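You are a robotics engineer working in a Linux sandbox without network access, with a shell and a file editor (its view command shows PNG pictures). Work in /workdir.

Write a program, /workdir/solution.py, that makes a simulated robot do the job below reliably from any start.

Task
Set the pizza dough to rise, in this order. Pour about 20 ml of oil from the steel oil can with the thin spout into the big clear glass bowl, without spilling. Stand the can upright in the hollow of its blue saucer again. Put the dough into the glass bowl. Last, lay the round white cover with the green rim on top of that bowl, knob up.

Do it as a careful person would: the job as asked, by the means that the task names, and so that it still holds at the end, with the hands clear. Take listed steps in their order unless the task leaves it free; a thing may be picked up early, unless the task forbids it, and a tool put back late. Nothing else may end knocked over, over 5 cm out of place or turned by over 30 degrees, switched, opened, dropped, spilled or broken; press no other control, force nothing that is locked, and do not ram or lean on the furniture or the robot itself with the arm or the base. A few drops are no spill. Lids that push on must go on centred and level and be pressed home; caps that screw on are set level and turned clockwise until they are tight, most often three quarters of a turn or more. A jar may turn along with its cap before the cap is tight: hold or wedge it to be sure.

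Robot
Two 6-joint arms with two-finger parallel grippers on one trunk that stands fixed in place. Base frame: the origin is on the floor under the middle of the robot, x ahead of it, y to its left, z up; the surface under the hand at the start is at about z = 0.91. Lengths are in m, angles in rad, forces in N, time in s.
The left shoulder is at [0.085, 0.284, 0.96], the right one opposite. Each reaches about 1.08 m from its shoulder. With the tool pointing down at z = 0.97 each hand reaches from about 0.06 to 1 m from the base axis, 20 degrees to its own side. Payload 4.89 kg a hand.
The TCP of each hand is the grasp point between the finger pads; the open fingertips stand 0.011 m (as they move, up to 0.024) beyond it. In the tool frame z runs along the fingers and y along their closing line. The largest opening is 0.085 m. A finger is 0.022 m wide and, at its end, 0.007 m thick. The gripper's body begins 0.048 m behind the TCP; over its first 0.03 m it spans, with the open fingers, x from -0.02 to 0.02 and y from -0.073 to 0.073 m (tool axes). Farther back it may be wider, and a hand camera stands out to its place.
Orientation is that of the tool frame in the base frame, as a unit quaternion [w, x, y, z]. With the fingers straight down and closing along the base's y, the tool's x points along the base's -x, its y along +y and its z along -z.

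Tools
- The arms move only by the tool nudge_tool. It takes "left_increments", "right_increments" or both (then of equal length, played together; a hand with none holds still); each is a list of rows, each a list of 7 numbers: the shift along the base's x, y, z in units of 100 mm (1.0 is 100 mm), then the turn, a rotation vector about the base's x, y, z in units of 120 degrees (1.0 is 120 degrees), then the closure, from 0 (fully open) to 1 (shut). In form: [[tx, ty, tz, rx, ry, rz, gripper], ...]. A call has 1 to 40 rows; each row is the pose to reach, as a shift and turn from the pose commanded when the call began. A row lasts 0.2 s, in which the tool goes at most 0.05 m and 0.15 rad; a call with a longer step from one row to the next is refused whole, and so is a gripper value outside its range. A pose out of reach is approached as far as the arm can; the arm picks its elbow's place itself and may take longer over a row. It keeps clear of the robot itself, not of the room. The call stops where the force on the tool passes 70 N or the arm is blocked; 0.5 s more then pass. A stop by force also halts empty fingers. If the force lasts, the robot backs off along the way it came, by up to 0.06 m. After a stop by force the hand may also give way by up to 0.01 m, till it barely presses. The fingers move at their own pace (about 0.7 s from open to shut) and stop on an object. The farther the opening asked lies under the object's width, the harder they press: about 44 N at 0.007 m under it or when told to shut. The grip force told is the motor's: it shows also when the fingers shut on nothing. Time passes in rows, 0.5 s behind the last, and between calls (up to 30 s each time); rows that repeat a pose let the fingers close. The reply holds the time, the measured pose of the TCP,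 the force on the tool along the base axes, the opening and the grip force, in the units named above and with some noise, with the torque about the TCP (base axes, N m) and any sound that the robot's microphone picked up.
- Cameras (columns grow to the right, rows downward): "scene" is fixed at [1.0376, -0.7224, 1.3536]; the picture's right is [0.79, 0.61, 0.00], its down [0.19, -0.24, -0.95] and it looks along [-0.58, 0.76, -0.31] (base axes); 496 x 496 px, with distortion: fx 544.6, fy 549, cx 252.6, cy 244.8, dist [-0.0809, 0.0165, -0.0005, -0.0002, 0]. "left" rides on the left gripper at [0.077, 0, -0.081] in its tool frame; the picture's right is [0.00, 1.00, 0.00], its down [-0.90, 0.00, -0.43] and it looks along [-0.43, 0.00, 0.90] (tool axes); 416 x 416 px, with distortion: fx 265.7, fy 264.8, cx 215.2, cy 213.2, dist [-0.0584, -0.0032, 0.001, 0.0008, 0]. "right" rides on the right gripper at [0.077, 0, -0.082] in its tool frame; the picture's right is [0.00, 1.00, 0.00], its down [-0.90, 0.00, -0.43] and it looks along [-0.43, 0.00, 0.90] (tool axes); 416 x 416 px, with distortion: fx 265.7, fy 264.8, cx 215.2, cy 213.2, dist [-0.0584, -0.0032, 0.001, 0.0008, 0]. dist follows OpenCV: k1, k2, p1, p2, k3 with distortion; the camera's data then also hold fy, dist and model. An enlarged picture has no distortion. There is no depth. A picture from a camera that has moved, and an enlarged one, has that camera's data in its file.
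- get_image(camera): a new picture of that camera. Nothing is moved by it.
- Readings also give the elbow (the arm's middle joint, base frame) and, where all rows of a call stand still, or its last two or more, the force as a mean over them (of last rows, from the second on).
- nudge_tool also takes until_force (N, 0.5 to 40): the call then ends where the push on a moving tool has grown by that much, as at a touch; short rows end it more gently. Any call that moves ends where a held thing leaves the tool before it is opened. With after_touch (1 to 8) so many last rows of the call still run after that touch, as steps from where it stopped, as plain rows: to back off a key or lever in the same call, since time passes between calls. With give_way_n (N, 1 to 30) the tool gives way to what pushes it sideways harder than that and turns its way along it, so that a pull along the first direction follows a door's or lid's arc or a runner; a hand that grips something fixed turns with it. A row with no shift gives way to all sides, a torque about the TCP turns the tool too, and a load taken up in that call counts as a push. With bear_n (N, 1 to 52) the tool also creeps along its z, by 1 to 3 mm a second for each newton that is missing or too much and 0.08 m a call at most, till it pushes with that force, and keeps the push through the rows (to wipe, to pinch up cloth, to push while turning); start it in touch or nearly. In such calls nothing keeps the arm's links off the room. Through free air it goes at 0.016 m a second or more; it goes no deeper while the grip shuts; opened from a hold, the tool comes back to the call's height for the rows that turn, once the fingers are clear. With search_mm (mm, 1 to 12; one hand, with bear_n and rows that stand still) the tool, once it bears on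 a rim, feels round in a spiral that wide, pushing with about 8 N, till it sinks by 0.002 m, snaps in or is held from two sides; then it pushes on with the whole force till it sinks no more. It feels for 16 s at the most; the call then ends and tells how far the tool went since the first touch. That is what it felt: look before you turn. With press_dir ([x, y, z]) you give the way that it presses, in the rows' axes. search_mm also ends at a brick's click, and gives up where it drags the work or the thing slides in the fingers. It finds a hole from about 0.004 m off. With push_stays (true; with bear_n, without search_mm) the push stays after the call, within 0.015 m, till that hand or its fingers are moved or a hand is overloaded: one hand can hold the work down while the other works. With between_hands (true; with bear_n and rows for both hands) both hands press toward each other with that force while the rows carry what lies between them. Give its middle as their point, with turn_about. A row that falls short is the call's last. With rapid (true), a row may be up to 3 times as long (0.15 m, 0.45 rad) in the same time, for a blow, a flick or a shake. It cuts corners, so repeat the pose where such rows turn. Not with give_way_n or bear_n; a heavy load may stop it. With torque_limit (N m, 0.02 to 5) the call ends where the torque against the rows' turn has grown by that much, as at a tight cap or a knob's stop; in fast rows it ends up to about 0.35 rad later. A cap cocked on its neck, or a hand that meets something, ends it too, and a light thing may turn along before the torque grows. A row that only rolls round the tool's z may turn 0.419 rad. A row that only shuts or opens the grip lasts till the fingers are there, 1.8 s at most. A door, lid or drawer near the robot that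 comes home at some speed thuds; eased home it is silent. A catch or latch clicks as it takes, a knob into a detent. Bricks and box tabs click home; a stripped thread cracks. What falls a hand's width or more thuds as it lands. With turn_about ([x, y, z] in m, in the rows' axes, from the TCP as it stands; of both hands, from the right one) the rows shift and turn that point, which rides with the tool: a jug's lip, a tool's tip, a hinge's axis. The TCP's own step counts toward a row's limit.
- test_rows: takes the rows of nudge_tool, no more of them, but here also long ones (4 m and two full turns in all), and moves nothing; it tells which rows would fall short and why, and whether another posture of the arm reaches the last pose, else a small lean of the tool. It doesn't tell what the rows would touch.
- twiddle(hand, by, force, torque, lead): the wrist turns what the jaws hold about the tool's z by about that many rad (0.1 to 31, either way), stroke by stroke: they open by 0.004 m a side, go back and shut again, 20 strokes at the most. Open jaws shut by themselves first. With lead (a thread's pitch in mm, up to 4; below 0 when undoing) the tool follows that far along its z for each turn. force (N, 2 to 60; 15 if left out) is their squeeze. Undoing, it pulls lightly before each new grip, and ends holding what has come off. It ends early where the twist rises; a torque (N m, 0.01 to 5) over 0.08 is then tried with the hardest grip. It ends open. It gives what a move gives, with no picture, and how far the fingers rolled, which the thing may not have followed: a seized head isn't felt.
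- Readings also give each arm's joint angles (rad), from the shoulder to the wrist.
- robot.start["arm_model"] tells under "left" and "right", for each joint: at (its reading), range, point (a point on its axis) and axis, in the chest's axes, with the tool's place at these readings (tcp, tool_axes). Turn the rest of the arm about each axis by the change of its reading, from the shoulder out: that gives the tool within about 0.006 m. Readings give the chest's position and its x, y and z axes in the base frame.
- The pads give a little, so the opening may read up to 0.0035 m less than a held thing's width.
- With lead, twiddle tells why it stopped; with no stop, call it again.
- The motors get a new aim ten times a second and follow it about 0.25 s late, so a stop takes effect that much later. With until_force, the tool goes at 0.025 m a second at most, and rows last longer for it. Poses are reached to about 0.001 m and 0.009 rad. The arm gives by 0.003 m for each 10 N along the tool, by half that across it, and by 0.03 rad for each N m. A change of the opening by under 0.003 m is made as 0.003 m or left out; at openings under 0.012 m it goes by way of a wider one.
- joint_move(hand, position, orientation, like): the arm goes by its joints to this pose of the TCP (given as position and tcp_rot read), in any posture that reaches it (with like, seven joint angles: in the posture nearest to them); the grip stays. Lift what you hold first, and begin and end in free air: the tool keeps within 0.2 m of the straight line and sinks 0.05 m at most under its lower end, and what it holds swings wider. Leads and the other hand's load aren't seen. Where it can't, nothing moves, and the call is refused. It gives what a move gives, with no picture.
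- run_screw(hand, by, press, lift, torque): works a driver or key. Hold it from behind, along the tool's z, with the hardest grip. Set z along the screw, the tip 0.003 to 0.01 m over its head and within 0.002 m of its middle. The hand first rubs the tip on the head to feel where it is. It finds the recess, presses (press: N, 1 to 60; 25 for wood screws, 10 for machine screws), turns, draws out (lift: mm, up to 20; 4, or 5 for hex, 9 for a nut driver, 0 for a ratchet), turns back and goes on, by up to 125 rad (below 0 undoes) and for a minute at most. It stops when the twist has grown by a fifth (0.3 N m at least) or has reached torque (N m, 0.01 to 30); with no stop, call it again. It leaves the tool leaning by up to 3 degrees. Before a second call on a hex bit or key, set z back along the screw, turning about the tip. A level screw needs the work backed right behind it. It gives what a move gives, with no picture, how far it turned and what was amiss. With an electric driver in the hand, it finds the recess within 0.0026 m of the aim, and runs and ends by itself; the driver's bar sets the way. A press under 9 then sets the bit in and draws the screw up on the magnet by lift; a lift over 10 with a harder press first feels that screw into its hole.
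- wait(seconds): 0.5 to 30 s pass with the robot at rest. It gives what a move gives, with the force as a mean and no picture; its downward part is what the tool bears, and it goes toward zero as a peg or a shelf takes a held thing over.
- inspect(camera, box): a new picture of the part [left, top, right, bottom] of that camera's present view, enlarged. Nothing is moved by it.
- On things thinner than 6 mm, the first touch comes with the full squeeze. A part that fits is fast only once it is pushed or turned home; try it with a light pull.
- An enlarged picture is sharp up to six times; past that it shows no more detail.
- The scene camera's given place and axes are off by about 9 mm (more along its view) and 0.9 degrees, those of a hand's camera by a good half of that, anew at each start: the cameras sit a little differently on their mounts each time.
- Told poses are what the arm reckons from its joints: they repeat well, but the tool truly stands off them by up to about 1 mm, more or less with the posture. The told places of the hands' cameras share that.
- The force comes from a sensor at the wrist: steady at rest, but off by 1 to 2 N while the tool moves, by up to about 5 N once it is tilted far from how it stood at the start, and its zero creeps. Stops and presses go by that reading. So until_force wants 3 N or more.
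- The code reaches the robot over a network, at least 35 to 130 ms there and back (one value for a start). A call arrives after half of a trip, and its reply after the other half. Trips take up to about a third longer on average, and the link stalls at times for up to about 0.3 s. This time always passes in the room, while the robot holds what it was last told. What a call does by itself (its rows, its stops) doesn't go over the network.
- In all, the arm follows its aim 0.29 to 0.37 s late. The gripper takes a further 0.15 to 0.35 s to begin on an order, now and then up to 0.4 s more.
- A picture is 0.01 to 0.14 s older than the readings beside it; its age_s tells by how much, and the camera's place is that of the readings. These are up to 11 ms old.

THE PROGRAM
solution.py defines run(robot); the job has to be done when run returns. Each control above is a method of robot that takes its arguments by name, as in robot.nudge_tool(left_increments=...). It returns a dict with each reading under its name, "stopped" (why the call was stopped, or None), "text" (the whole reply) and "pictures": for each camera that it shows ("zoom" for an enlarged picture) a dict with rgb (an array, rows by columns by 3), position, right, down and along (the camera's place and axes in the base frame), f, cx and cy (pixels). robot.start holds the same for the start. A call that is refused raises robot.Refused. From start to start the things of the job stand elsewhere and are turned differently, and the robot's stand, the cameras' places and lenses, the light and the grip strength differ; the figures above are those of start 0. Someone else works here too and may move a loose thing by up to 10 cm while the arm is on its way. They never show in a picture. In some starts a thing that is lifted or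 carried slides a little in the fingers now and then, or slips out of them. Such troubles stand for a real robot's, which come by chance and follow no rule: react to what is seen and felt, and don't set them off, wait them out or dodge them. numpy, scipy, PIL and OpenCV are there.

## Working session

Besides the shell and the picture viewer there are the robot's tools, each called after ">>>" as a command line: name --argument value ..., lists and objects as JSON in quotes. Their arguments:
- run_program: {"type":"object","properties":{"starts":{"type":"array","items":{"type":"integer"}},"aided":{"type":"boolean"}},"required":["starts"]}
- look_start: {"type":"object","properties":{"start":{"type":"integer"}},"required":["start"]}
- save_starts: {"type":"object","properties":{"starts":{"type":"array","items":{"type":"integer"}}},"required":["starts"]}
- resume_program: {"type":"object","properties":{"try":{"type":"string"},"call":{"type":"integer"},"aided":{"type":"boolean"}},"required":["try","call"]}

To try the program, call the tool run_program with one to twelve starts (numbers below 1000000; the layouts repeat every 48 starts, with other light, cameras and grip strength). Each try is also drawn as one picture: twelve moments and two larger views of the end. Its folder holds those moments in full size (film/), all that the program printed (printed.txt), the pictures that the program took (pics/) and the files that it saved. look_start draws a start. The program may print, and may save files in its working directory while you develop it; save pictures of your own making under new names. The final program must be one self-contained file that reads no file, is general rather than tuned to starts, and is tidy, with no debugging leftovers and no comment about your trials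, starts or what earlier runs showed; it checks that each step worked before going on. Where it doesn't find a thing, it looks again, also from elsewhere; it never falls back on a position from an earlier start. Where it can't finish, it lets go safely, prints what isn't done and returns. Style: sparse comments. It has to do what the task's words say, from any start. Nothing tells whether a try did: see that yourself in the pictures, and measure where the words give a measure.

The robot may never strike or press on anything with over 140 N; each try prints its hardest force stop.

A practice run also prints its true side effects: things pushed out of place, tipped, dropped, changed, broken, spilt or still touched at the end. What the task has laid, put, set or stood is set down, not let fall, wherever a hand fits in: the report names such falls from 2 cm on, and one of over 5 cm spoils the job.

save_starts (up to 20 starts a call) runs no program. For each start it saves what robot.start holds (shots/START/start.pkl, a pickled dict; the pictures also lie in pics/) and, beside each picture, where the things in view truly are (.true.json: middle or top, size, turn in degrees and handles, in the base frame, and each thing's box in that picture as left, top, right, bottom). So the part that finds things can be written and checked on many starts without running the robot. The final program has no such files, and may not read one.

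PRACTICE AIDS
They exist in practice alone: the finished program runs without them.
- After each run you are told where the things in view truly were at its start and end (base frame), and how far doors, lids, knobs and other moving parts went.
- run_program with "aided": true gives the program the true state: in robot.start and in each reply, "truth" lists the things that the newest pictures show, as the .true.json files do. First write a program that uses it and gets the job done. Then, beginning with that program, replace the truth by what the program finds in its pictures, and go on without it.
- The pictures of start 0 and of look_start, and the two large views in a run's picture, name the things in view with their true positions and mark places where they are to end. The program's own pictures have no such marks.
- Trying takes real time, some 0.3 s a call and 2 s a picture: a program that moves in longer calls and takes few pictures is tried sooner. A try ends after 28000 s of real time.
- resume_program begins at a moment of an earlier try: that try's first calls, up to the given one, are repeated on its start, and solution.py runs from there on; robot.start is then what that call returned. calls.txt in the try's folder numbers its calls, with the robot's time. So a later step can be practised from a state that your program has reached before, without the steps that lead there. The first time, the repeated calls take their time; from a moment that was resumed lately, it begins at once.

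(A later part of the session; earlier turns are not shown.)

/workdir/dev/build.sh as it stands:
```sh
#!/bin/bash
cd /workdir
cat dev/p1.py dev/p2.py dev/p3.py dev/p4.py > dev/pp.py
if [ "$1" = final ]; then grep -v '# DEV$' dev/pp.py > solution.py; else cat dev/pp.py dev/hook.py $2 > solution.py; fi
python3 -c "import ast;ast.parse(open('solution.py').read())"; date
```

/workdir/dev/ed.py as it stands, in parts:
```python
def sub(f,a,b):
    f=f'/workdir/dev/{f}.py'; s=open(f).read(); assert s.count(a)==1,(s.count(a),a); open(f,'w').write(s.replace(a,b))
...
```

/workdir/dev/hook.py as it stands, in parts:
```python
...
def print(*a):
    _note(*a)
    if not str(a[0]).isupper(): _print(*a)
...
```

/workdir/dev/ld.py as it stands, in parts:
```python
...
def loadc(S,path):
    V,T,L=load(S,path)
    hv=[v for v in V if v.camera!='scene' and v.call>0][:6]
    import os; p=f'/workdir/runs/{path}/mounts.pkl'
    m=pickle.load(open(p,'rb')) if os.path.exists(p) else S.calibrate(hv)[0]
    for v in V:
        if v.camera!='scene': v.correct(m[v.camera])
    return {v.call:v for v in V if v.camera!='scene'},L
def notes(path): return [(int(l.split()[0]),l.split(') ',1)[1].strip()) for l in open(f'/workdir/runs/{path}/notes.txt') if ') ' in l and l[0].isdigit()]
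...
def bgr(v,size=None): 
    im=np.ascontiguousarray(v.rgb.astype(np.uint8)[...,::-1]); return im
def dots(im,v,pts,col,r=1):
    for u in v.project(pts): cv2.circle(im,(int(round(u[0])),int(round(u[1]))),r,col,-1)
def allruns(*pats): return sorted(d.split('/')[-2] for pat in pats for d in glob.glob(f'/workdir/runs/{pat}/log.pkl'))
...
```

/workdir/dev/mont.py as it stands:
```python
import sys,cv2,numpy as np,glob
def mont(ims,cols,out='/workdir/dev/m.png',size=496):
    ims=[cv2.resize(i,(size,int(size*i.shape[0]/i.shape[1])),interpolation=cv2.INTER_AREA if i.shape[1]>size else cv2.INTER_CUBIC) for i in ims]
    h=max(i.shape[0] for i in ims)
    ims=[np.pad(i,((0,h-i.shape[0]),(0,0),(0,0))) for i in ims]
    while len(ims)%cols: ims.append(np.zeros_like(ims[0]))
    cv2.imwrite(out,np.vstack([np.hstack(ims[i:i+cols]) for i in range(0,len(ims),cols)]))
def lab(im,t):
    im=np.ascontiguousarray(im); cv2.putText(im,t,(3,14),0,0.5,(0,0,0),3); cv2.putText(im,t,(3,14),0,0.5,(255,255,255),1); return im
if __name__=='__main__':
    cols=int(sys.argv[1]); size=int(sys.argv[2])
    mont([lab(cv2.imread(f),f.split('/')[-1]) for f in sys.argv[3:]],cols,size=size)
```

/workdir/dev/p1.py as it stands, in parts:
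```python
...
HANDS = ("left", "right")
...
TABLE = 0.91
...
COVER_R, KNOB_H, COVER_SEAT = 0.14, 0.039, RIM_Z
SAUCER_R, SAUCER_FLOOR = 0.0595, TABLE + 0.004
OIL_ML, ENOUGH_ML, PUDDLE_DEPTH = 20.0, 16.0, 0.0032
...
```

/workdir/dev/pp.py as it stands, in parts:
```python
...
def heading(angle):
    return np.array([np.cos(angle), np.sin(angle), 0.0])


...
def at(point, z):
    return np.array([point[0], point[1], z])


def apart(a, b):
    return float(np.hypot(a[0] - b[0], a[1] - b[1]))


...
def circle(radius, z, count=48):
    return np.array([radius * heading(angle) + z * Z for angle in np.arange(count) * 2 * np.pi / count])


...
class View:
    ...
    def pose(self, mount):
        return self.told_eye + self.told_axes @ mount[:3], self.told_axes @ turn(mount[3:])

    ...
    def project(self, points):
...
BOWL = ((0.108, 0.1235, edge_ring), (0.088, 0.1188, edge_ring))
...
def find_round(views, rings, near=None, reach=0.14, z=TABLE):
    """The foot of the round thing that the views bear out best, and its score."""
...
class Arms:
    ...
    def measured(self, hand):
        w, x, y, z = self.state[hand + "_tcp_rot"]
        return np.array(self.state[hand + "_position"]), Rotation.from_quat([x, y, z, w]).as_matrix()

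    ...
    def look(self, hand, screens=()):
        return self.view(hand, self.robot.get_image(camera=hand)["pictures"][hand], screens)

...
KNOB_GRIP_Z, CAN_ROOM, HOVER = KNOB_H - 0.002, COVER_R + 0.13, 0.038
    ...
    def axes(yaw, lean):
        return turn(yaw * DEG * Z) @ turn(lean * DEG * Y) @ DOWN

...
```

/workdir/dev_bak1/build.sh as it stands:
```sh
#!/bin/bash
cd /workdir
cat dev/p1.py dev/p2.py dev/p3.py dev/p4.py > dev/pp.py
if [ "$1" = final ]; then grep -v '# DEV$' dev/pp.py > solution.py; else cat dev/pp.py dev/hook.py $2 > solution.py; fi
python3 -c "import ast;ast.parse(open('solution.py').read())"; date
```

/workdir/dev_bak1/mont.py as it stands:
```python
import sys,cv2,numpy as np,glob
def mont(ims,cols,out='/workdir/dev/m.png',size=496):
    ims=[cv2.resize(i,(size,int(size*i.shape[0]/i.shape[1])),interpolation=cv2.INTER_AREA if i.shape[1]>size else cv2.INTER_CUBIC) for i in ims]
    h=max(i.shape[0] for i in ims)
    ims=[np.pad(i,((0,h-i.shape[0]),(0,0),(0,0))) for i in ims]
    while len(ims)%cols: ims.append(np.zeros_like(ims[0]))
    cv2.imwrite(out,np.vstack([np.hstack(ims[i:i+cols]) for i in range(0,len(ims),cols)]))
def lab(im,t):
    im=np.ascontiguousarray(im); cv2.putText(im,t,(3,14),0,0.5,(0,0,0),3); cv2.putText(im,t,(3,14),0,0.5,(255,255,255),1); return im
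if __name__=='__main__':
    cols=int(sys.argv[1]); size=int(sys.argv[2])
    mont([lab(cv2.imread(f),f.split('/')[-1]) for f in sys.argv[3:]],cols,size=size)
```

```bash
cd /workdir; sed -n 1,330p dev/p4.py
```

```text
# ---------------------------------------------------------------- grips and paths

def overhead(x, y, yaw):
    return np.array([x, y, TABLE + 0.39]), turn(yaw * DEG * Z) @ DOWN


SURVEY = [(overhead(0.48, 0.26, 75), overhead(0.48, -0.12, -75)),
          (overhead(0.64, 0.38, -85), overhead(0.62, -0.20, 85)),
          (overhead(0.62, 0.18, 0), overhead(0.62, -0.20, 0)),
          (overhead(0.44, 0.34, 30), overhead(0.42, -0.10, 0)),
          (overhead(0.66, 0.44, 20), overhead(0.60, -0.42, -20))]
CAN_GRIP_Z, CAN_OPENING, CAN_LIFT = 0.115, 0.079, 0.165
KNOB_GRIP_Z, CAN_ROOM, HOVER = KNOB_H - 0.002, COVER_R + 0.13, 0.038

# From where a camera watches: bearing, distance and height.
WATCH_CAN = -100 * DEG, 0.33, 0.42
WATCH_OIL = -130 * DEG, 0.2, 0.42
WATCH_DOUGH = 80 * DEG, 0.33, 0.46
WATCH_COVER = -90 * DEG, 0.38, 0.36


def can_path(foot, ahead):
    """Poses from over the can in to its grip: the fingers pass inside the spout and the handle."""
    return [(foot + height * Z - back * heading(ahead), turn(ahead * Z) @ turn((pitch - 90) * DEG * Y) @ DOWN)
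            for back, height, pitch in ((0.11, 0.29, 78), (0.095, 0.2, 58), (0.072, 0.14, 45),
                                        (0.032, 0.12, 30), (0.003, CAN_GRIP_Z, 30))]


def can_approach(foot, axes):
    side = axes[:, 1] * np.sign(axes[:, 1] @ (foot - ARM_BASE["left"]))
    return min((can_path(foot, azimuth(side) + skew * DEG) for skew in (0, 4, 8, 12)),
               key=lambda path: max(strain("left", *pose) for pose in path))


def dough_grip(middle, length, bowl):
    """The right hand's axes: closing across the dough, if it can with its camera away from the bowl."""
    yaw = length if heading(length) @ (bowl - middle) > 0 else length + np.pi
    return min((turn(angle * Z) @ DOWN for angle in (yaw, yaw + np.pi)),
               key=lambda axes: round(strain("right", middle, axes), 3))


def dough_carry(bowl, height):
    """The right hand over the bowl, its camera to one side, leaning as far as the reach needs."""
    out = azimuth(bowl - ARM_BASE["right"])
    upright = turn((out + 80 * DEG) * Z) @ DOWN
    return min(((at(bowl, height), turn(lean * DEG * heading(out - np.pi / 2)) @ upright) for lean in range(0, 46, 5)),
               key=lambda pose: strain("right", *pose))


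def knob_grip(foot, slant, standby, bowl):
    """The left hand's axes at the cover and over the bowl: the same lean, camera upward."""
    def axes(yaw, lean):
        return turn(yaw * DEG * Z) @ turn(lean * DEG * Y) @ DOWN

    def effort(lean, first, last):
        taking = slant @ axes(first, lean)
        return (sum(strain("left", foot + height * slant[:, 2], taking) for height in (0.04, 0.2))
                + max(0, taking[2, 2] + 0.55) + strain("left", standby + KNOB_H * Z, axes(first, lean))
                + strain("left", at(bowl, RIM_Z + 0.14), axes(last, lean))
                + 1e-5 * (5 * abs(lean - 20) + 2 * abs(first + 75) + abs(last + 135)))
    lean, first, last = min(itertools.product(range(10, 56, 5), range(-180, -29, 15), range(-195, -104, 15)),
                            key=lambda choice: effort(*choice))
    return slant @ axes(first, lean), axes(last, lean)


def clear_of(point, obstacle, distance):
    away = at(point - obstacle, 0)
    return point + unit(away) * max(0, distance - np.linalg.norm(away))


# ---------------------------------------------------------------- the job

class Job:
    """The left hand takes the can and the cover, the right the dough; the free hand's camera watches."""

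    def __init__(self, robot):
        self.arms = Arms(robot)
        self.troubles = Failed, robot.Refused
        self.bowl = self.saucer = self.can = self.dough = self.cover = None
        self.cover_home = None
        self.thing = None  # what is being handled
        self.home = None  # while that is held: its own place and the hand's axes there
        self.in_hand = None  # its foot and axes in the working hand's frame
        self.missed_at = None  # where a thing last seemed to have gone from
        self.oil, self.pours_left = 0.0, 4

    def attempt(self, thing, hand, step, needed):
        """Does a step. After a mishap it puts back what it holds, looks round and tries again."""
        self.thing = thing
        for count in range(10):
            try:
                if count or self.bowl is None:
                    self.survey(needed)
                self.arms.working = hand
                return step()
            except self.troubles as trouble:
                print(f"Trouble with the {thing}: {trouble}")
                if not self.clear_hands():
                    break
        return False

    def survey(self, needed):
        arms = self.arms
        views = [arms.look(hand) for hand in HANDS]
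        for left, right in SURVEY:
            arms.move([left], [right], rest=2)
            views += [arms.look(hand) for hand in HANDS]
            if len(views) < 6:
                continue
            mounts, agreeing = calibrate(views)
            if agreeing > 200:
                arms.mounts, seen = mounts, find_things(views)
                if all(name in seen for name in needed):
                    vars(self).update(seen)
                    return
        raise Failed("not all of these were found: " + ", ".join(needed))

    def may_have_moved(self, place, seen_there):
        """A thing that was missed at this place before, and then found there after all, is merely hard to see."""
        if seen_there or (self.missed_at is not None and apart(place, self.missed_at) < 0.005):
            return False
        self.missed_at = place
        return True

    # ---- holding, carrying and letting go

    def hold(self, foot, thing_axes):
        position, axes = self.arms.measured(self.arms.working)
        self.in_hand = (foot - position) @ axes, axes.T @ thing_axes

    def held_pose(self):
        position, axes = self.arms.measured(self.arms.working)
        return position + axes @ self.in_hand[0], axes @ self.in_hand[1]

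    def held_screen(self, fit):
        foot, axes = self.held_pose()
        return [foot + fit.hull @ axes.T]

    def holding(self, foot, axes):
        """The hand's pose that gives what it holds this foot and these axes."""
        hand_axes = axes @ self.in_hand[1].T
        return foot - hand_axes @ self.in_hand[0], hand_axes

    def holding_level(self, foot, hand_axes):
        return self.holding(foot, levelled(hand_axes @ self.in_hand[1]))

    def carrying(self, foot, hand_axes):
        """The path that takes the held thing to this foot, level; the cover's goes round the can."""
        end = self.holding_level(foot, hand_axes)
        if self.thing != "cover":
            return [end]
        path, (can, can_axes) = glide("left", self.arms.aim["left"], end, 0.05, 0.33), self.can
        for part, room in ((can, CAN_ROOM), (can + SPOUT[-1, 0] * can_axes[:, 0], CAN_ROOM - SPOUT[-1, 0])):
            path = [(clear_of(position, part, min(room, apart(end[0], part))), axes) for position, axes in path]
        return path

    def check_hold(self, fit):
        """Measures anew how the thing sits in the left hand."""
        arms = self.arms
        if arms.opening("left") < 0.01:
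            raise Failed("it is no longer in the hand")
        foot, axes = self.held_pose()
        views = [arms.look("left")]
        if apart(foot, arms.aim["right"][0]) < 0.37:
            views.append(arms.zoom("right", foot + axes @ fit.middle, 0.165))
        seen, seen_axes, score = fit(views).loose(foot, axes, arms.measured("left")[0])
        if score < fit.least:
            raise Failed("it is not seen between the fingers")
        change = np.linalg.norm(seen - foot + fit.hull @ (seen_axes - axes).T, axis=1).max()
        share = 0.5 if change < 0.009 else 1  # a small change is largely the fit's own scatter
        swing = Rotation.from_matrix(seen_axes @ axes.T).as_rotvec()
        self.hold(foot + share * (seen - foot), turn(share * swing) @ axes)

    def check_slide(self, fit):
        if np.linalg.norm(self.in_hand[0]) > fit.hangs_safely:
            raise Failed("it has slid too far in the fingers")

    def close_up(self, place, rings, fit):
        level, radius, _ = rings[0]
        return self.arms.zoom("right", place + level * Z, radius + 0.04, self.held_screen(fit))

    def hover(self, place, rings, watch, fit, path):
        """Follows path(place) until the round thing is seen to be there. Gives its place and picture."""
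        arms, (bearing, offset, height) = self.arms, watch
        changes = [0, 25, -25, 50]
        for _ in range(7):
            arms.move(path(place), [arms.viewpoint("right", place, bearing + changes[0] * DEG, offset, height)],
                      step=0.03, swing=0.12, rest=2)
            rough, _ = find_round([arms.look("right", self.held_screen(fit))], rings, place)
            view = self.close_up(rough, rings, fit)
            found, score = find_round([view], rings, rough, 0.02)
            if score < 0.2:
                changes = changes[1:] + changes[:1]
            elif apart(found, place) < 0.007:
                self.check_hold(fit)
                return place, view
            else:
                place = found
        raise Failed("the place that it is to go to is not to be seen")

    def still_there(self, place, rings, fit, before):
        now = self.close_up(place, rings, fit)
        before.screens = now.screens
        before.correct(self.arms.mounts["right"])
        was, clear = find_round([before], rings, place, 0.008)
        return find_round([now], rings, was, 0.003)[1] > 0.85 * clear

    def set_down(self, place, rings, watch, fit, path, seat_z, hand_axes):
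        """Lowers the held thing onto a round one until it is felt and seen to rest level there."""
        arms = self.arms
        for _ in range(4):
            place, before = self.hover(place, rings, watch, fit, path)
            self.check_slide(fit)
            seat = at(place, seat_z)
            arms.move(self.carrying(seat + HOVER * Z, hand_axes), step=0.018, swing=0.07)
            if self.may_have_moved(place, self.still_there(place, rings, fit, before)):
                continue
            self.check_hold(fit)
            arms.move([self.holding_level(seat + height * Z, hand_axes) for height in (0.028, 0.015)],
                      step=0.008, swing=0.05)
            touched = arms.shift("left", -0.03 * Z, step=0.0015, touch=4)
            self.check_hold(fit)
            foot, axes = self.held_pose()
            if touched and np.linalg.norm(foot - seat) < 0.009 and axes[2, 2] > np.cos(6 * DEG):
                self.let_go()
                return place
            arms.shift("left", HOVER * Z, step=0.008)
        raise Failed("it doesn't come to rest in its place")

    def let_go(self):
        arms, hand, self.home = self.arms, self.arms.working, None
        position, axes = arms.aim[hand]
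        if self.thing == "can" and axes[2, 2] > -0.8:
            arms.grip(hand, CAN_OPENING)
            path = can_path(position - CAN_GRIP_Z * Z, azimuth(axes[:, 2]))
            arms.move([(position - 0.03 * axes[:, 2], axes), path[2]], step=0.012, swing=0.08, rest=0)
            arms.move(path[1::-1], step=0.03, rest=2)
        else:
            arms.grip(hand, max(0.065, arms.opening_asked[hand]))
            arms.shift(hand, 0.05 * Z, step=0.012, rest=0)
            arms.opening_asked[hand] = OPEN
            arms.move(**{hand: [(at(position, max(position[2] + 0.05, RIM_Z + 0.14)), axes)]}, rest=2)

    def put_back(self):
        arms, hand, (home, axes) = self.arms, self.arms.working, self.home
        foot = self.held_pose()[0]
        if apart(foot, home) > 0.06:
            arms.shift(hand, max(0, RIM_Z + HOVER - foot[2]) * Z, step=0.02, rest=0)
            arms.move(**{hand: self.carrying(at(home, RIM_Z + HOVER), axes)}, step=0.02, swing=0.1)
        arms.move(**{hand: [self.holding_level(home + 0.025 * Z, axes)]}, step=0.015, swing=0.1)
        arms.shift(hand, -0.04 * Z, step=0.003, touch=5)

    def clear_hands(self):
        arms, hand = self.arms, self.arms.working
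        for _ in range(3):
            try:
                if self.home and arms.opening(hand) > 0.007:
                    self.put_back()
                if hand:
                    self.let_go()
                arms.working = None
                return True
            except self.troubles as trouble:
                print(f"Trouble in letting go: {trouble}")
        return False

    # ---- oil

    def oil_bowl(self):
        if not self.pours_left:
            self.watch_can(0)
            if self.can_is_home():
                return self.oil >= ENOUGH_ML
        self.take_can()
        while self.pours_left and self.oil < ENOUGH_ML:
            self.pour()
        self.pours_left = 0
        hand_axes = self.home[1]
        self.saucer = self.set_down(self.saucer, SAUCER, WATCH_CAN, CanFit,
                                    lambda saucer: [self.holding_level(saucer + CAN_LIFT * Z, hand_axes)],
                                    SAUCER_FLOOR, hand_axes)
        if not self.can_is_home():
            raise Failed("it doesn't stand in its saucer")
        return self.oil >= ENOUGH_ML

    def watch_can(self, change):
        arms = self.arms
        foot = self.can[0] if self.can else at(self.saucer, SAUCER_FLOOR)
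        bearing = azimuth(ARM_BASE["left"] - foot) + change * DEG
        arms.opening_asked["left"] = CAN_OPENING
        arms.move([arms.viewpoint("left", foot + 0.09 * Z, bearing, 0.19, 0.3)],
                  [arms.viewpoint("right", foot, *WATCH_CAN)], rest=2)
        return foot

    def see_can(self, near):
        fit = CanFit([self.arms.look("left")])
        for far in (False, True):
            foot, axes, score = fit.standing(near, far=far)
            if score > 0.29:
                self.can = foot, axes
                return True
        return False

    def can_is_home(self):
        return self.see_can(at(self.saucer, SAUCER_FLOOR)) and apart(self.can[0], self.saucer) < 0.008

    def take_can(self):
        arms = self.arms
        for change in (0, 0, 30, -30):
            aimed = self.watch_can(change)
            if not self.see_can(aimed) or apart(self.can[0], aimed) > 0.04:
                continue
            (foot, axes), path = self.can, can_approach(*self.can)
            arms.move(path[:3], step=0.03, rest=2)
            foot, axes, score = CanFit([arms.look("left")]).standing(foot, azimuth(axes[:, 0]), 24 * DEG)
            if score > 0.21:
                self.can = foot, axes
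                break
            arms.move(path[1::-1], step=0.03, rest=0)
        else:
            raise Failed("it is not to be seen standing")
        arms.move(can_approach(*self.can)[2:], step=0.012, swing=0.08)
        self.hold(*self.can)
        self.check_hold(CanFit)
        if self.may_have_moved(self.can[0], apart(self.held_pose()[0], self.can[0]) < 0.01):
            raise Failed("it has moved")
        if not 0.054 < arms.grip("left", 0) < 0.068:
            raise Failed("the fingers missed its body")
```

```bash
cd /workdir; sed -n '331,$p' dev/p4.py
```

```text
        self.hold(*self.can)
        self.home = self.can[0], arms.aim["left"][1]
        arms.shift("left", 0.03 * Z, step=0.008, rest=0)
        arms.shift("left", (CAN_LIFT - 0.03) * Z, step=0.02)
        self.check_hold(CanFit)

    def pour_pose(self, bowl, spout, tilt):
        cos, sin = np.cos(tilt * DEG), np.sin(tilt * DEG)
        tip = at(bowl, RIM_Z + 0.025 + max(0.19 * cos - 0.028 * sin, 0.125 * cos - 0.01 * sin, 0.015))
        axes = turn(spout * Z) @ turn(tilt * DEG * Y)
        return self.holding(tip - 0.03 * heading(spout) - axes @ (SPOUT[-1, :2] @ [X, Z]), axes)

    def spout_heading(self, bowl):
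        square = azimuth(bowl - ARM_BASE["left"]) + (10 + 90 * np.sign(self.in_hand[1][1, 0])) * DEG
        return min((square + change * DEG for change in (0, 15, -15, 30, -30)),
                   key=lambda spout: max(strain("left", *self.pour_pose(bowl, spout, tilt)) for tilt in (0, 45, 90)))

    def pour(self):
        """Tips the can until a thin stream runs, and back when the puddle is large enough."""
        arms = self.arms
        self.bowl, _ = self.hover(self.bowl, BOWL, WATCH_OIL, CanFit,
                                  lambda bowl: [self.pour_pose(bowl, self.spout_heading(bowl), 0)])
        bowl, spout, earlier = self.bowl, self.spout_heading(self.bowl), self.oil

        def tip(start, end, rest):
            tilts = np.linspace(start, end, int(abs(end - start) / 7) + 2)[1:]
            arms.move([self.pour_pose(bowl, spout, tilt) for tilt in tilts], rest=rest)
            return end

        def bowl_view():
            return arms.zoom("right", at(bowl, BOWL_FLOOR), 0.11)

        self.pours_left -= 1
        tilt = tip(0, 15, 1)
        before, history, flow = bowl_view(), [], 0.0
        for _ in range(80):
            view = bowl_view()
            if find_round([view], BOWL, bowl, 0.008)[1] < 0.21:
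                break
            reading, clock = earlier + puddle_gain(before, view, bowl), arms.state["clock"]
            pooled = reading < self.oil - 6  # once the puddle spreads into a pool, it can't be gauged
            self.oil = max(self.oil, reading)
            history = history[-3:] + [(clock, self.oil)]
            flow = min((self.oil - history[0][1]) / max(clock - history[0][0], 0.5), 3.2)
            print("POUR", tilt, round(self.oil, 1), round(flow, 2), arms.state.get("left_mean force"))  # DEV
            if self.oil + 1.8 * flow >= OIL_ML or pooled or (tilt >= 95 and flow < 0.05):
                self.pours_left = 0
                break
            more = 5 if self.oil < earlier + 1 else 1.5 if flow < 0.8 else 0
            tilt = tip(tilt, min(tilt + more, 95), 0)
        self.oil += 1.2 * flow  # what runs on while the can is tipped back
        tilt = tip(tilt, max(tilt - 25, 0), 8)
        tip(tilt, 0, 1)
        print(f"About {self.oil:.0f} ml of oil are in the bowl.")
        self.check_hold(CanFit)

    # ---- dough

    def see_dough(self, near, slack, z=TABLE + 0.025):
        found = find_dough([self.arms.look("right")], near, [(self.cover[0], COVER_R + 0.01)], z)
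        return found if found and apart(found[0], near) < slack else None

    def take_dough(self):
        """Sinks the open fingers into the dough on both sides, then shuts them."""
        arms = self.arms
        arms.move([arms.viewpoint("left", self.bowl, *WATCH_DOUGH)],
                  [(at(self.dough[0], TABLE + 0.2), dough_grip(*self.dough, self.bowl))], rest=2)
        found = self.see_dough(self.dough[0], 0.12)
        if not found:
            raise Failed("it is not where it was expected")
        middle, axes = found[0], dough_grip(*found, self.bowl)
        arms.move(right=[(at(middle, TABLE + 0.17), axes)], step=0.03, rest=2)
        empty = arms.lift_force("right")
        for height, step in ((0.08, 0.03), (0.052, 0.007)):
            arms.move(right=[(at(middle, TABLE + height), axes)], step=step)
            if self.may_have_moved(middle, self.see_dough(middle, 0.015)):
                raise Failed("it has moved")
        arms.move(right=[(at(middle, TABLE + 0.02), axes)], step=0.006)
        arms.grip("right", 0)
        self.home = at(middle, TABLE), axes
        self.hold(at(middle, TABLE - 0.035), np.eye(3))  # it hangs lower than it lay
        arms.shift("right", 0.025 * Z, step=0.004)
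        arms.shift("right", 0.06 * Z, step=0.01, rest=2)
        print("DOUGH", arms.opening("right"), arms.lift_force("right") - empty)  # DEV
        if arms.lift_force("right") > empty - 4:
            raise Failed("it didn't come along")

    def place_dough(self):
        arms = self.arms
        if apart(self.dough[0], self.bowl) < 0.06:
            return True
        self.take_dough()
        carry = RIM_Z + 0.135
        arms.shift("right", (carry - arms.aim["right"][0][2]) * Z, step=0.03, rest=0)
        for _ in range(4):
            arms.move(right=[dough_carry(self.bowl, carry)], step=0.03, rest=2)
            aimed = self.bowl
            if self.see_bowl() and apart(self.bowl, aimed) < 0.015:
                break
        else:
            raise Failed("the bowl is not to be seen under it")
        arms.move(right=[(at(self.bowl, BOWL_FLOOR + 0.1), arms.aim["right"][1])], step=0.02, rest=0)
        arms.shift("right", -0.06 * Z, step=0.004, touch=7)
        self.let_go()
        arms.move(right=[arms.viewpoint("right", self.bowl, -100 * DEG, 0.1, 0.4)], rest=2)
        if not self.see_bowl():
            raise Failed("the bowl is not to be seen round it")
        if not self.see_dough(self.bowl, 0.05, BOWL_FLOOR + 0.035):
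            raise Failed("it is not to be seen in the bowl")
        return True

    def see_bowl(self):
        found, score = find_round([self.arms.look(hand) for hand in HANDS], BOWL, self.bowl)
        if score > 0.17:
            self.bowl = found
        return score > 0.17

    # ---- cover

    def beside(self, bowl):
        """Where the cover waits with the whole bowl in sight."""
        aside = bowl + 0.28 * unit(at(self.cover_home - bowl, 0))
        return clear_of(at(aside, COVER_SEAT + HOVER), self.can[0], CAN_ROOM)

    def take_cover(self):
        arms, (foot, slant) = self.arms, self.cover
        axes, last_axes = knob_grip(foot, slant, self.beside(self.bowl), self.bowl)
        arms.opening_asked["left"] = OPEN
        near = foot + 0.1 * slant[:, 2]
        arms.move([(at(near, TABLE + 0.28), axes), (near, axes)],
                  [arms.viewpoint("right", self.bowl, *WATCH_COVER)], rest=2)
        seen, _, score = CoverFit([arms.look("left")]).loose(foot, slant, foot, reach=0)
        if score < 0.4 or np.linalg.norm(seen - foot) > 0.012:
            raise Failed("it is not where it was expected")
        foot = at(seen, foot[2])
        arms.move([(foot + 0.07 * slant[:, 2], axes)], step=0.015, rest=0)
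        if arms.move([(foot + KNOB_GRIP_Z * slant[:, 2], axes)], step=0.005, touch=8):
            raise Failed("the fingers met something on the way to its knob")
        if not 0.03 < arms.grip("left", 0) < 0.045:
            raise Failed("the fingers missed its knob")
        self.hold(foot, slant)
        self.home = self.cover_home, self.holding_level(foot, axes)[1]
        position, forward = arms.aim["left"][0], max(0, 0.35 - foot[0]) * X  # away from the shoulder
        arms.move([(position + 0.01 * Z, axes), (position + HOVER * Z + forward, axes)], step=0.012)
        self.check_hold(CoverFit)
        self.check_slide(CoverFit)
        arms.move([self.holding_level(at(self.held_pose()[0], COVER_SEAT + HOVER), axes)], step=0.025, rest=0)
        return last_axes

    def place_cover(self):
        if self.cover_home is None or self.cover[0][2] < TABLE + 0.005:
            self.cover_home = at(self.cover[0], TABLE)
        arms, hand_axes = self.arms, self.take_cover()
        self.bowl = self.set_down(self.bowl, BOWL, WATCH_COVER, CoverFit,
                                  lambda bowl: self.carrying(self.beside(bowl), self.home[1]), COVER_SEAT, hand_axes)
        found, score = find_round([arms.look("left")], COVER, self.bowl, z=COVER_SEAT)
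        if score < 0.35 or apart(found, self.bowl) > 0.01:
            raise Failed("it doesn't lie squarely on the bowl")
        arms.working = None
        arms.shift("left", 0.06 * Z)
        return True


def run(robot):
    job = Job(robot)
    steps = [("oil poured and can put back", "can", "left", job.oil_bowl, ("bowl", "saucer", "dough", "cover")),
             ("dough in the bowl", "dough", "right", job.place_dough, ("bowl", "dough")),
             ("cover on the bowl", "cover", "left", job.place_cover, ("cover",))]
    while steps and job.attempt(*steps[0][1:]):
        del steps[0]
    print("Not done: " + "; ".join(step[0] for step in steps) if steps else "The dough is set to rise.")
```

```bash
cd /workdir; cat dev/ld.py; cat dev/ed.py; ls runs | tail -30; ls runs/015_start99; grep -n "find_round BOWL" runs/015_start99/notes.txt | tail -20
```

```text
import pickle,glob,time,sys
sys.path.insert(0,'/workdir/dev')
from mont import mont,lab
import numpy as np
def load(S,path):
    L=pickle.load(open(glob.glob(f'/workdir/runs/{path}/log.pkl')[0],'rb'))
    views=[];T={};last=None
    for i,(n,k,o) in enumerate(L):
        if 'clock' in o: last=o
        T=dict(T); T.update({t['name']:t for t in o.get('truth',[])})
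        for c,p in o['pictures'].items():
            c=k.get('camera',c)
            f=()
            if c!='scene':
                q=last[c+'_tcp_rot']; f=S.finger_boxes(np.array(last[c+'_position']),S.Rotation.from_quat([*q[1:],q[0]]).as_matrix(),last[c+'_grip_width'])
            v=S.View(c,p,screens=f); v.T=T; v.call=i; v.last=last; v.zoom=n=='inspect'; views.append(v)
    return views,T,L
import cv2
def draw(S,v,base,axes):
    im=cv2.resize(v.rgb.astype(np.uint8)[...,::-1],None,fx=2,fy=2,interpolation=cv2.INTER_CUBIC)
    p,t,seen=S.can_outline((v.eye-base)@axes)
    for u in v.project(p[seen]@axes.T+base): cv2.circle(im,tuple(int(round(x*2+0.5)) for x in u),2,(0,255,0),-1)
    return im
def loadc(S,path):
    V,T,L=load(S,path)
    hv=[v for v in V if v.camera!='scene' and v.call>0][:6]
    import os; p=f'/workdir/runs/{path}/mounts.pkl'
    m=pickle.load(open(p,'rb')) if os.path.exists(p) else S.calibrate(hv)[0]
    for v in V:
        if v.camera!='scene': v.correct(m[v.camera])
    return {v.call:v for v in V if v.camera!='scene'},L
def notes(path): return [(int(l.split()[0]),l.split(') ',1)[1].strip()) for l in open(f'/workdir/runs/{path}/notes.txt') if ') ' in l and l[0].isdigit()]
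def pose(S,o,h):
    q=o[h+'_tcp_rot']; return np.array(o[h+'_position']),S.Rotation.from_quat([*q[1:],q[0]]).as_matrix()
def bgr(v,size=None): 
    im=np.ascontiguousarray(v.rgb.astype(np.uint8)[...,::-1]); return im
def dots(im,v,pts,col,r=1):
    for u in v.project(pts): cv2.circle(im,(int(round(u[0])),int(round(u[1]))),r,col,-1)
def allruns(*pats): return sorted(d.split('/')[-2] for pat in pats for d in glob.glob(f'/workdir/runs/{pat}/log.pkl'))
def cases(n):
    for v in pickle.load(open(f'/workdir/dev/{n}.pkl','rb')):
        import copy; v=copy.copy(v); v.rgb=v.rgb.astype(np.float32); v.free=v.free.astype(np.float32); yield v
def sub(f,a,b):
    f=f'/workdir/dev/{f}.py'; s=open(f).read(); assert s.count(a)==1,(s.count(a),a); open(f,'w').write(s.replace(a,b))
def between(f,a,b,new):
    f=f'/workdir/dev/{f}.py'; s=open(f).read(); i=s.index(a); j=s.index(b,i); open(f,'w').write(s[:i]+new+s[j:])
013_start50
013_start51
013_start54
013_start55
013_start56
013_start60
013_start63
013_start64
013_start66
013_start67
014_start100
014_start101
014_start104
014_start105
014_start106
014_start107
014_start48
014_start56
014_start66
014_start67
014_start97
014_start98
015_start102
015_start103
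015_start108
015_start110
015_start112
015_start154
015_start96
015_start99
calls.txt
film
film.png
log.pkl
mounts.pkl
notes.txt
pics
printed.txt
solution.py
42:57 59.0 (175) find_round BOWL [0.738, -0.002, 0.91] 0.345
44:59 60.1 (183) find_round BOWL [0.738, -0.002, 0.91] 0.345
46:61 61.3 (192) find_round BOWL [0.738, -0.002, 0.91] 0.345
48:63 62.4 (201) find_round BOWL [0.738, -0.002, 0.91] 0.344
50:65 63.6 (210) find_round BOWL [0.738, -0.002, 0.91] 0.345
52:67 66.3 (225) find_round BOWL [0.738, -0.002, 0.91] 0.341
71:105 119.5 (392) find_round BOWL [0.74, -0.003, 0.91] 0.169
72:108 121.3 (401) find_round BOWL [0.74, -0.002, 0.91] 0.167
73:111 123.1 (411) find_round BOWL [0.74, -0.003, 0.91] 0.168
74:114 125.0 (420) find_round BOWL [0.74, -0.003, 0.91] 0.171
77:129 151.9 (495) find_round BOWL [0.737, -0.003, 0.91] 0.279
96:147 187.2 (563) find_round BOWL [0.738, -0.003, 0.91] 0.288
115:162 223.3 (659) find_round BOWL [0.737, -0.003, 0.91] 0.254
117:170 236.8 (713) find_round BOWL [0.738, -0.002, 0.91] 0.321
122:181 256.4 (749) find_round BOWL [0.74, 0.0, 0.91] 0.245
123:182 256.4 (750) find_round BOWL [0.738, 0.001, 0.91] 0.286
124:184 258.7 (755) find_round BOWL [0.737, 0.0, 0.91] 0.266
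125:185 258.7 (757) find_round BOWL [0.737, 0.001, 0.91] 0.307
127:188 265.5 (768) find_round BOWL [0.737, -0.002, 0.91] 0.310
128:188 265.5 (769) find_round BOWL [0.735, -0.003, 0.91] 0.316
```

```bash
cd /workdir; cat runs/015_start112/notes.txt | cut -c1-170 | head -60; head -40 runs/015_start112/calls.txt | cut -c1-120
```

```text
8 8.5 (22) find_round BOWL [0.43, -0.002, 0.91] 0.327
8 8.5 (22) find_round SAUCER [0.665, 0.278, 0.91] 0.269
8 8.5 (23) find_round COVER [0.348, 0.387, 0.91] 0.580
8 8.5 (25) find_round COVER [0.421, 0.405, 1.02] 0.144
8 8.5 (25) find_dough [0.5699, -0.2684, 0.935] 1.561
10 16.9 (37) standing [0.665, 0.278, 0.914] yaw -114.0 tilt 0.0 0.416
12 20.2 (43) standing [0.6664, 0.2774, 0.914] yaw -113.0 tilt 0.0 0.320
15 22.9 (52) loose [0.666, 0.2781, 0.915] yaw -114.4 tilt 0.6 0.214
17 28.0 (60) FAULT can
19 32.0 (89) TEXT heard: click
20 34.1 (103) Trouble with the can: the held thing left the tool
31 51.3 (191) find_round BOWL [0.428, -0.002, 0.91] 0.317
31 51.3 (191) find_round SAUCER [0.669, 0.288, 0.91] 0.408
31 51.3 (192) find_round COVER [0.347, 0.388, 0.91] 0.549
31 51.3 (193) find_round COVER [0.42, 0.405, 1.02] 0.144
31 51.3 (193) find_dough [0.5701, -0.2676, 0.935] 1.558
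33 60.2 (225) standing [0.656, 0.2888, 0.914] yaw 24.0 tilt 0.0 0.217
33 60.2 (227) standing [0.65, 0.2878, 0.914] yaw -148.0 tilt 0.0 0.214
35 63.6 (238) standing [0.656, 0.2894, 0.914] yaw 24.0 tilt 0.0 0.216
35 63.6 (241) standing [0.65, 0.2878, 0.914] yaw -148.0 tilt 0.0 0.215
37 67.8 (260) standing [0.6602, 0.2906, 0.914] yaw -119.0 tilt 0.0 0.189
37 67.8 (262) standing [0.7018, 0.3504, 0.914] yaw 57.0 tilt 0.0 0.174
39 72.7 (280) standing [0.652, 0.2906, 0.914] yaw -145.0 tilt 0.0 0.140
39 72.7 (282) standing [0.6488, 0.3124, 0.914] yaw -173.0 tilt 0.0 0.208
39 72.7 (282) Trouble with the can: it is not to be seen standing
50 89.7 (353) find_round BOWL [0.428, -0.003, 0.91] 0.307
50 89.7 (354) find_round SAUCER [0.669, 0.288, 0.91] 0.406
50 89.7 (355) find_round COVER [0.347, 0.388, 0.91] 0.548
50 89.7 (356) find_round COVER [0.421, 0.405, 1.02] 0.140
50 89.7 (356) find_dough [0.5705, -0.2672, 0.935] 1.543
52 98.9 (392) standing [0.656, 0.2894, 0.914] yaw 24.0 tilt 0.0 0.216
52 98.9 (393) standing [0.6512, 0.2884, 0.914] yaw -149.0 tilt 0.0 0.210
54 102.4 (406) standing [0.656, 0.2894, 0.914] yaw 24.0 tilt 0.0 0.215
54 102.4 (407) standing [0.65, 0.2884, 0.914] yaw -148.0 tilt 0.0 0.208
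56 106.3 (423) standing [0.6596, 0.2906, 0.914] yaw -119.0 tilt 0.0 0.187
56 106.3 (425) standing [0.7032, 0.351, 0.914] yaw 57.0 tilt 0.0 0.180
58 111.2 (442) standing [0.652, 0.287, 0.914] yaw -145.0 tilt 0.0 0.146
58 111.2 (444) standing [0.6488, 0.3124, 0.914] yaw -173.0 tilt 0.0 0.211
58 111.2 (444) Trouble with the can: it is not to be seen standing
69 128.7 (517) find_round BOWL [0.428, -0.003, 0.91] 0.306
69 128.7 (518) find_round SAUCER [0.668, 0.288, 0.91] 0.409
69 128.7 (519) find_round COVER [0.347, 0.388, 0.91] 0.550
69 128.7 (520) find_round COVER [0.42, 0.404, 1.02] 0.141
69 128.7 (520) find_dough [0.5704, -0.2676, 0.935] 1.552
71 137.5 (552) standing [0.656, 0.2888, 0.914] yaw 24.0 tilt 0.0 0.222
71 137.5 (554) standing [0.6592, 0.289, 0.914] yaw 25.0 tilt 0.0 0.217
73 140.9 (566) standing [0.656, 0.2888, 0.914] yaw 24.0 tilt 0.0 0.222
73 140.9 (567) standing [0.6586, 0.289, 0.914] yaw 25.0 tilt 0.0 0.221
75 144.8 (583) standing [0.659, 0.29, 0.914] yaw -119.0 tilt 0.0 0.188
75 144.8 (585) standing [0.703, 0.3502, 0.914] yaw 56.0 tilt 0.0 0.180
77 149.5 (600) standing [0.652, 0.287, 0.914] yaw -145.0 tilt 0.0 0.143
77 149.5 (601) standing [0.6488, 0.3124, 0.914] yaw -173.0 tilt 0.0 0.213
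77 149.5 (601) Trouble with the can: it is not to be seen standing
88 166.7 (669) find_round BOWL [0.428, -0.003, 0.91] 0.310
88 166.7 (670) find_round SAUCER [0.669, 0.288, 0.91] 0.408
88 166.7 (672) find_round COVER [0.348, 0.388, 0.91] 0.548
88 166.7 (674) find_round COVER [0.421, 0.404, 1.02] 0.140
88 166.7 (675) find_dough [0.5705, -0.2677, 0.935] 1.557
90 176.5 (707) standing [0.656, 0.2888, 0.914] yaw 24.0 tilt 0.0 0.215
90 176.5 (709) standing [0.6506, 0.2878, 0.914] yaw -148.0 tilt 0.0 0.210
1 0.1 s get_image
2 0.1 s get_image
3 3.2 s nudge_tool
4 3.3 s get_image
5 3.4 s get_image
6 8.5 s nudge_tool
7 8.5 s get_image
8 8.6 s get_image
9 16.9 s nudge_tool
10 17.0 s get_image
11 20.2 s nudge_tool
12 20.3 s get_image
13 22.9 s nudge_tool
14 23.0 s get_image
15 23.1 s inspect
16 26.5 s nudge_tool
17 28.0 s nudge_tool
18 29.5 s nudge_tool
19 32.0 s nudge_tool
20 34.1 s nudge_tool
21 36.2 s nudge_tool
22 38.3 s nudge_tool
23 40.8 s nudge_tool
24 40.9 s get_image
25 41.0 s get_image
26 46.1 s nudge_tool
27 46.1 s get_image
28 46.2 s get_image
29 51.3 s nudge_tool
30 51.4 s get_image
31 51.4 s get_image
32 60.2 s nudge_tool
33 60.2 s get_image
34 63.6 s nudge_tool
35 63.7 s get_image
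36 67.8 s nudge_tool
37 67.9 s get_image
38 72.7 s nudge_tool
39 72.7 s get_image
40 75.9 s nudge_tool
```

```bash
cd /workdir/dev; cat > e11.py <<'E'
from ld import *
import pp as S
V,L=loadc(S,'015_start99')
ims=[]
for c in (104,105,110,111):
    v=V[c]; im=bgr(v); dots(im,v,S.circle(S.RIM_R,S.RIM_Z)+[0.738,-0.003,0],(0,255,0)); im[v.free<0.5]//=2; ims.append(im)
mont(ims,2)
E
python3 e11.py; cat mont.py
```

```text
import sys,cv2,numpy as np,glob
def mont(ims,cols,out='/workdir/dev/m.png',size=496):
    ims=[cv2.resize(i,(size,int(size*i.shape[0]/i.shape[1])),interpolation=cv2.INTER_AREA if i.shape[1]>size else cv2.INTER_CUBIC) for i in ims]
    h=max(i.shape[0] for i in ims)
    ims=[np.pad(i,((0,h-i.shape[0]),(0,0),(0,0))) for i in ims]
    while len(ims)%cols: ims.append(np.zeros_like(ims[0]))
    cv2.imwrite(out,np.vstack([np.hstack(ims[i:i+cols]) for i in range(0,len(ims),cols)]))
def lab(im,t):
    im=np.ascontiguousarray(im); cv2.putText(im,t,(3,14),0,0.5,(0,0,0),3); cv2.putText(im,t,(3,14),0,0.5,(255,255,255),1); return im
if __name__=='__main__':
    cols=int(sys.argv[1]); size=int(sys.argv[2])
    mont([lab(cv2.imread(f),f.split('/')[-1]) for f in sys.argv[3:]],cols,size=size)
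```

View /workdir/dev/m.png

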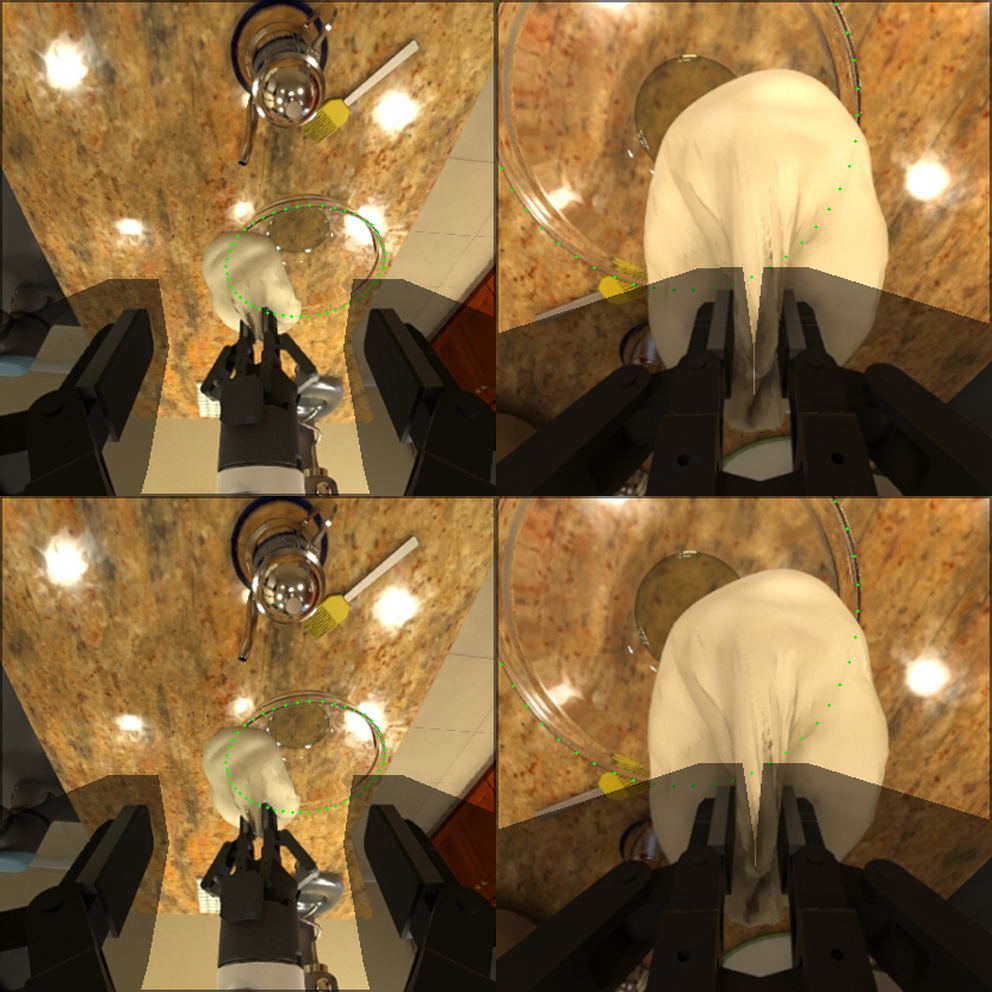

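```bash
cd /workdir/dev; cat > e11.py <<'E'
from ld import *
import pp as S
from multiprocessing import Pool
HULL=np.r_[S.circle(0.09,0.03)*[1,0.65,1],S.circle(0.05,0.085)]
def one(r):
    V,L=loadc(S,r); N=notes(r); out=[]
    d=[c for c,t in N if t.startswith('DOUGH')]
    if not d: return out
    for c,t in N:
        if c>d[0] and t.startswith('find_round BOWL') and c in V and c-1 in V and V[c].camera=='right' and V[c-1].camera=='left' and not V[c].zoom:
            o=V[c].last; held=o['right_grip_width']<0.05
            if c>d[0]+12: break
            b=[v.T for v in V.values() if v.call<=c][-1].get('glass mixing bowl')
            if not b: continue
            b=S.at(b['centre'],S.TABLE); vs=[V[c-1],V[c]]
            f0,s0=S.find_round(vs,S.BOWL,b)
            p,a=pose(S,o,'right')
            if held:
              for v in vs:
                cv2.fillConvexPoly(v.free,cv2.convexHull(v.project(p+HULL@a.T).astype(np.int32)),0)
            f1,s1=S.find_round(vs,S.BOWL,b)
            fl=max(S.find_round(vs,S.BOWL,b+0.09*S.heading(k*np.pi/3),0.055)[1] for k in range(6))
            out.append((r,c,held,round(S.apart(f0,b)*1e3,1),round(s0,3),round(S.apart(f1,b)*1e3,1),round(s1,3),round(fl,3)))
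    return out
with Pool(8) as P:
    for o in P.map(one,allruns('013_*','014_*','015_start99')):
        for x in o: print(*x)
E
time python3 e11.py; nproc
```

```text
013_start49 96 True 0.0 0.254 1.0 0.314 0.118
013_start49 104 False 1.0 0.295 1.0 0.295 0.086
013_start50 96 True 1.0 0.274 1.0 0.339 0.119
013_start50 104 False 1.0 0.302 1.0 0.302 0.098
013_start51 98 True 1.4 0.264 1.4 0.33 0.11
013_start51 106 False 2.2 0.327 2.2 0.327 0.102
013_start54 96 True 1.4 0.25 1.0 0.313 0.095
013_start54 104 False 2.0 0.299 2.0 0.299 0.081
013_start55 96 True 2.2 0.279 2.8 0.337 0.125
013_start55 104 False 1.4 0.309 1.4 0.309 0.109
013_start56 102 True 2.2 0.258 2.2 0.323 0.121
013_start56 110 False 1.0 0.298 1.0 0.298 0.082
013_start60 96 True 1.0 0.253 2.0 0.319 0.117
013_start60 104 False 1.0 0.31 1.0 0.31 0.099
013_start63 98 True 1.0 0.23 1.0 0.288 0.088
013_start63 106 False 2.2 0.282 2.2 0.282 0.086
013_start64 96 True 0.0 0.282 0.0 0.339 0.117
013_start64 104 False 0.0 0.299 0.0 0.299 0.103
013_start67 94 True 1.0 0.25 2.0 0.317 0.11
013_start67 102 False 2.2 0.292 2.2 0.292 0.106
014_start100 97 True 2.0 0.25 2.0 0.312 0.133
014_start100 105 False 1.4 0.296 1.4 0.296 0.108
014_start101 97 True 1.0 0.241 1.0 0.312 0.111
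014_start101 105 False 3.2 0.32 3.2 0.32 0.112
014_start104 99 True 1.0 0.259 1.0 0.317 0.113
014_start104 107 False 1.0 0.297 1.0 0.297 0.073
014_start105 99 True 1.4 0.244 1.4 0.31 0.097
014_start105 107 False 1.4 0.306 1.4 0.306 0.086
014_start106 95 True 2.2 0.248 3.2 0.312 0.118
014_start106 103 False 1.4 0.285 1.4 0.285 0.081
014_start107 103 True 0.0 0.268 0.0 0.327 0.114
014_start107 111 False 1.0 0.299 1.0 0.299 0.09
014_start48 97 True 1.0 0.247 1.0 0.316 0.096
014_start48 105 False 1.4 0.297 1.4 0.297 0.086
014_start56 101 True 2.2 0.26 2.2 0.323 0.12
014_start56 109 False 1.0 0.298 1.0 0.298 0.085
014_start66 97 True 2.0 0.259 1.4 0.308 0.11
014_start66 105 False 1.0 0.277 1.0 0.277 0.096
014_start67 95 True 1.0 0.253 2.0 0.315 0.107
014_start67 103 False 2.2 0.281 2.2 0.281 0.11
014_start97 99 True 1.4 0.273 1.4 0.33 0.099
014_start97 107 False 1.4 0.306 1.4 0.306 0.085
014_start98 93 True 3.0 0.258 4.0 0.317 0.126
014_start98 101 False 2.2 0.285 2.2 0.285 0.105
015_start99 105 True 2.0 0.169 2.0 0.246 0.088
015_start99 108 True 2.2 0.167 2.0 0.244 0.09
015_start99 111 True 2.0 0.168 2.0 0.243 0.091
2
real	1m12.678s
user	2m6.879s
sys	0m12.008s
```

```bash
cd /workdir/dev; python3 - <<'E'
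from ed import *
sub('p4','''        found, score = find_round([self.arms.look(hand) for hand in HANDS], BOWL, self.bowl)
''','''        position, axes = self.arms.measured("right")
        screens = [position + HELD_DOUGH @ axes.T] if self.home else []
        found, score = find_round([self.arms.look(hand, screens) for hand in HANDS], BOWL, self.bowl)
''')
sub('p4','''KNOB_GRIP_Z, CAN_ROOM, HOVER = KNOB_H - 0.002, COVER_R + 0.13, 0.038
''','''KNOB_GRIP_Z, CAN_ROOM, HOVER = KNOB_H - 0.002, COVER_R + 0.13, 0.038
HELD_DOUGH = np.r_[circle(0.09, 0.03) * [1, 0.65, 1], circle(0.05, 0.085)]  # its hull in the tool's frame
''')
sub('p1','SAUCER_R, SAUCER_FLOOR = 0.0595, TABLE + 0.004','SAUCER_FLOOR = TABLE + 0.004')
E
./build.sh
```

```text
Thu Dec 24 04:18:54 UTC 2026
```

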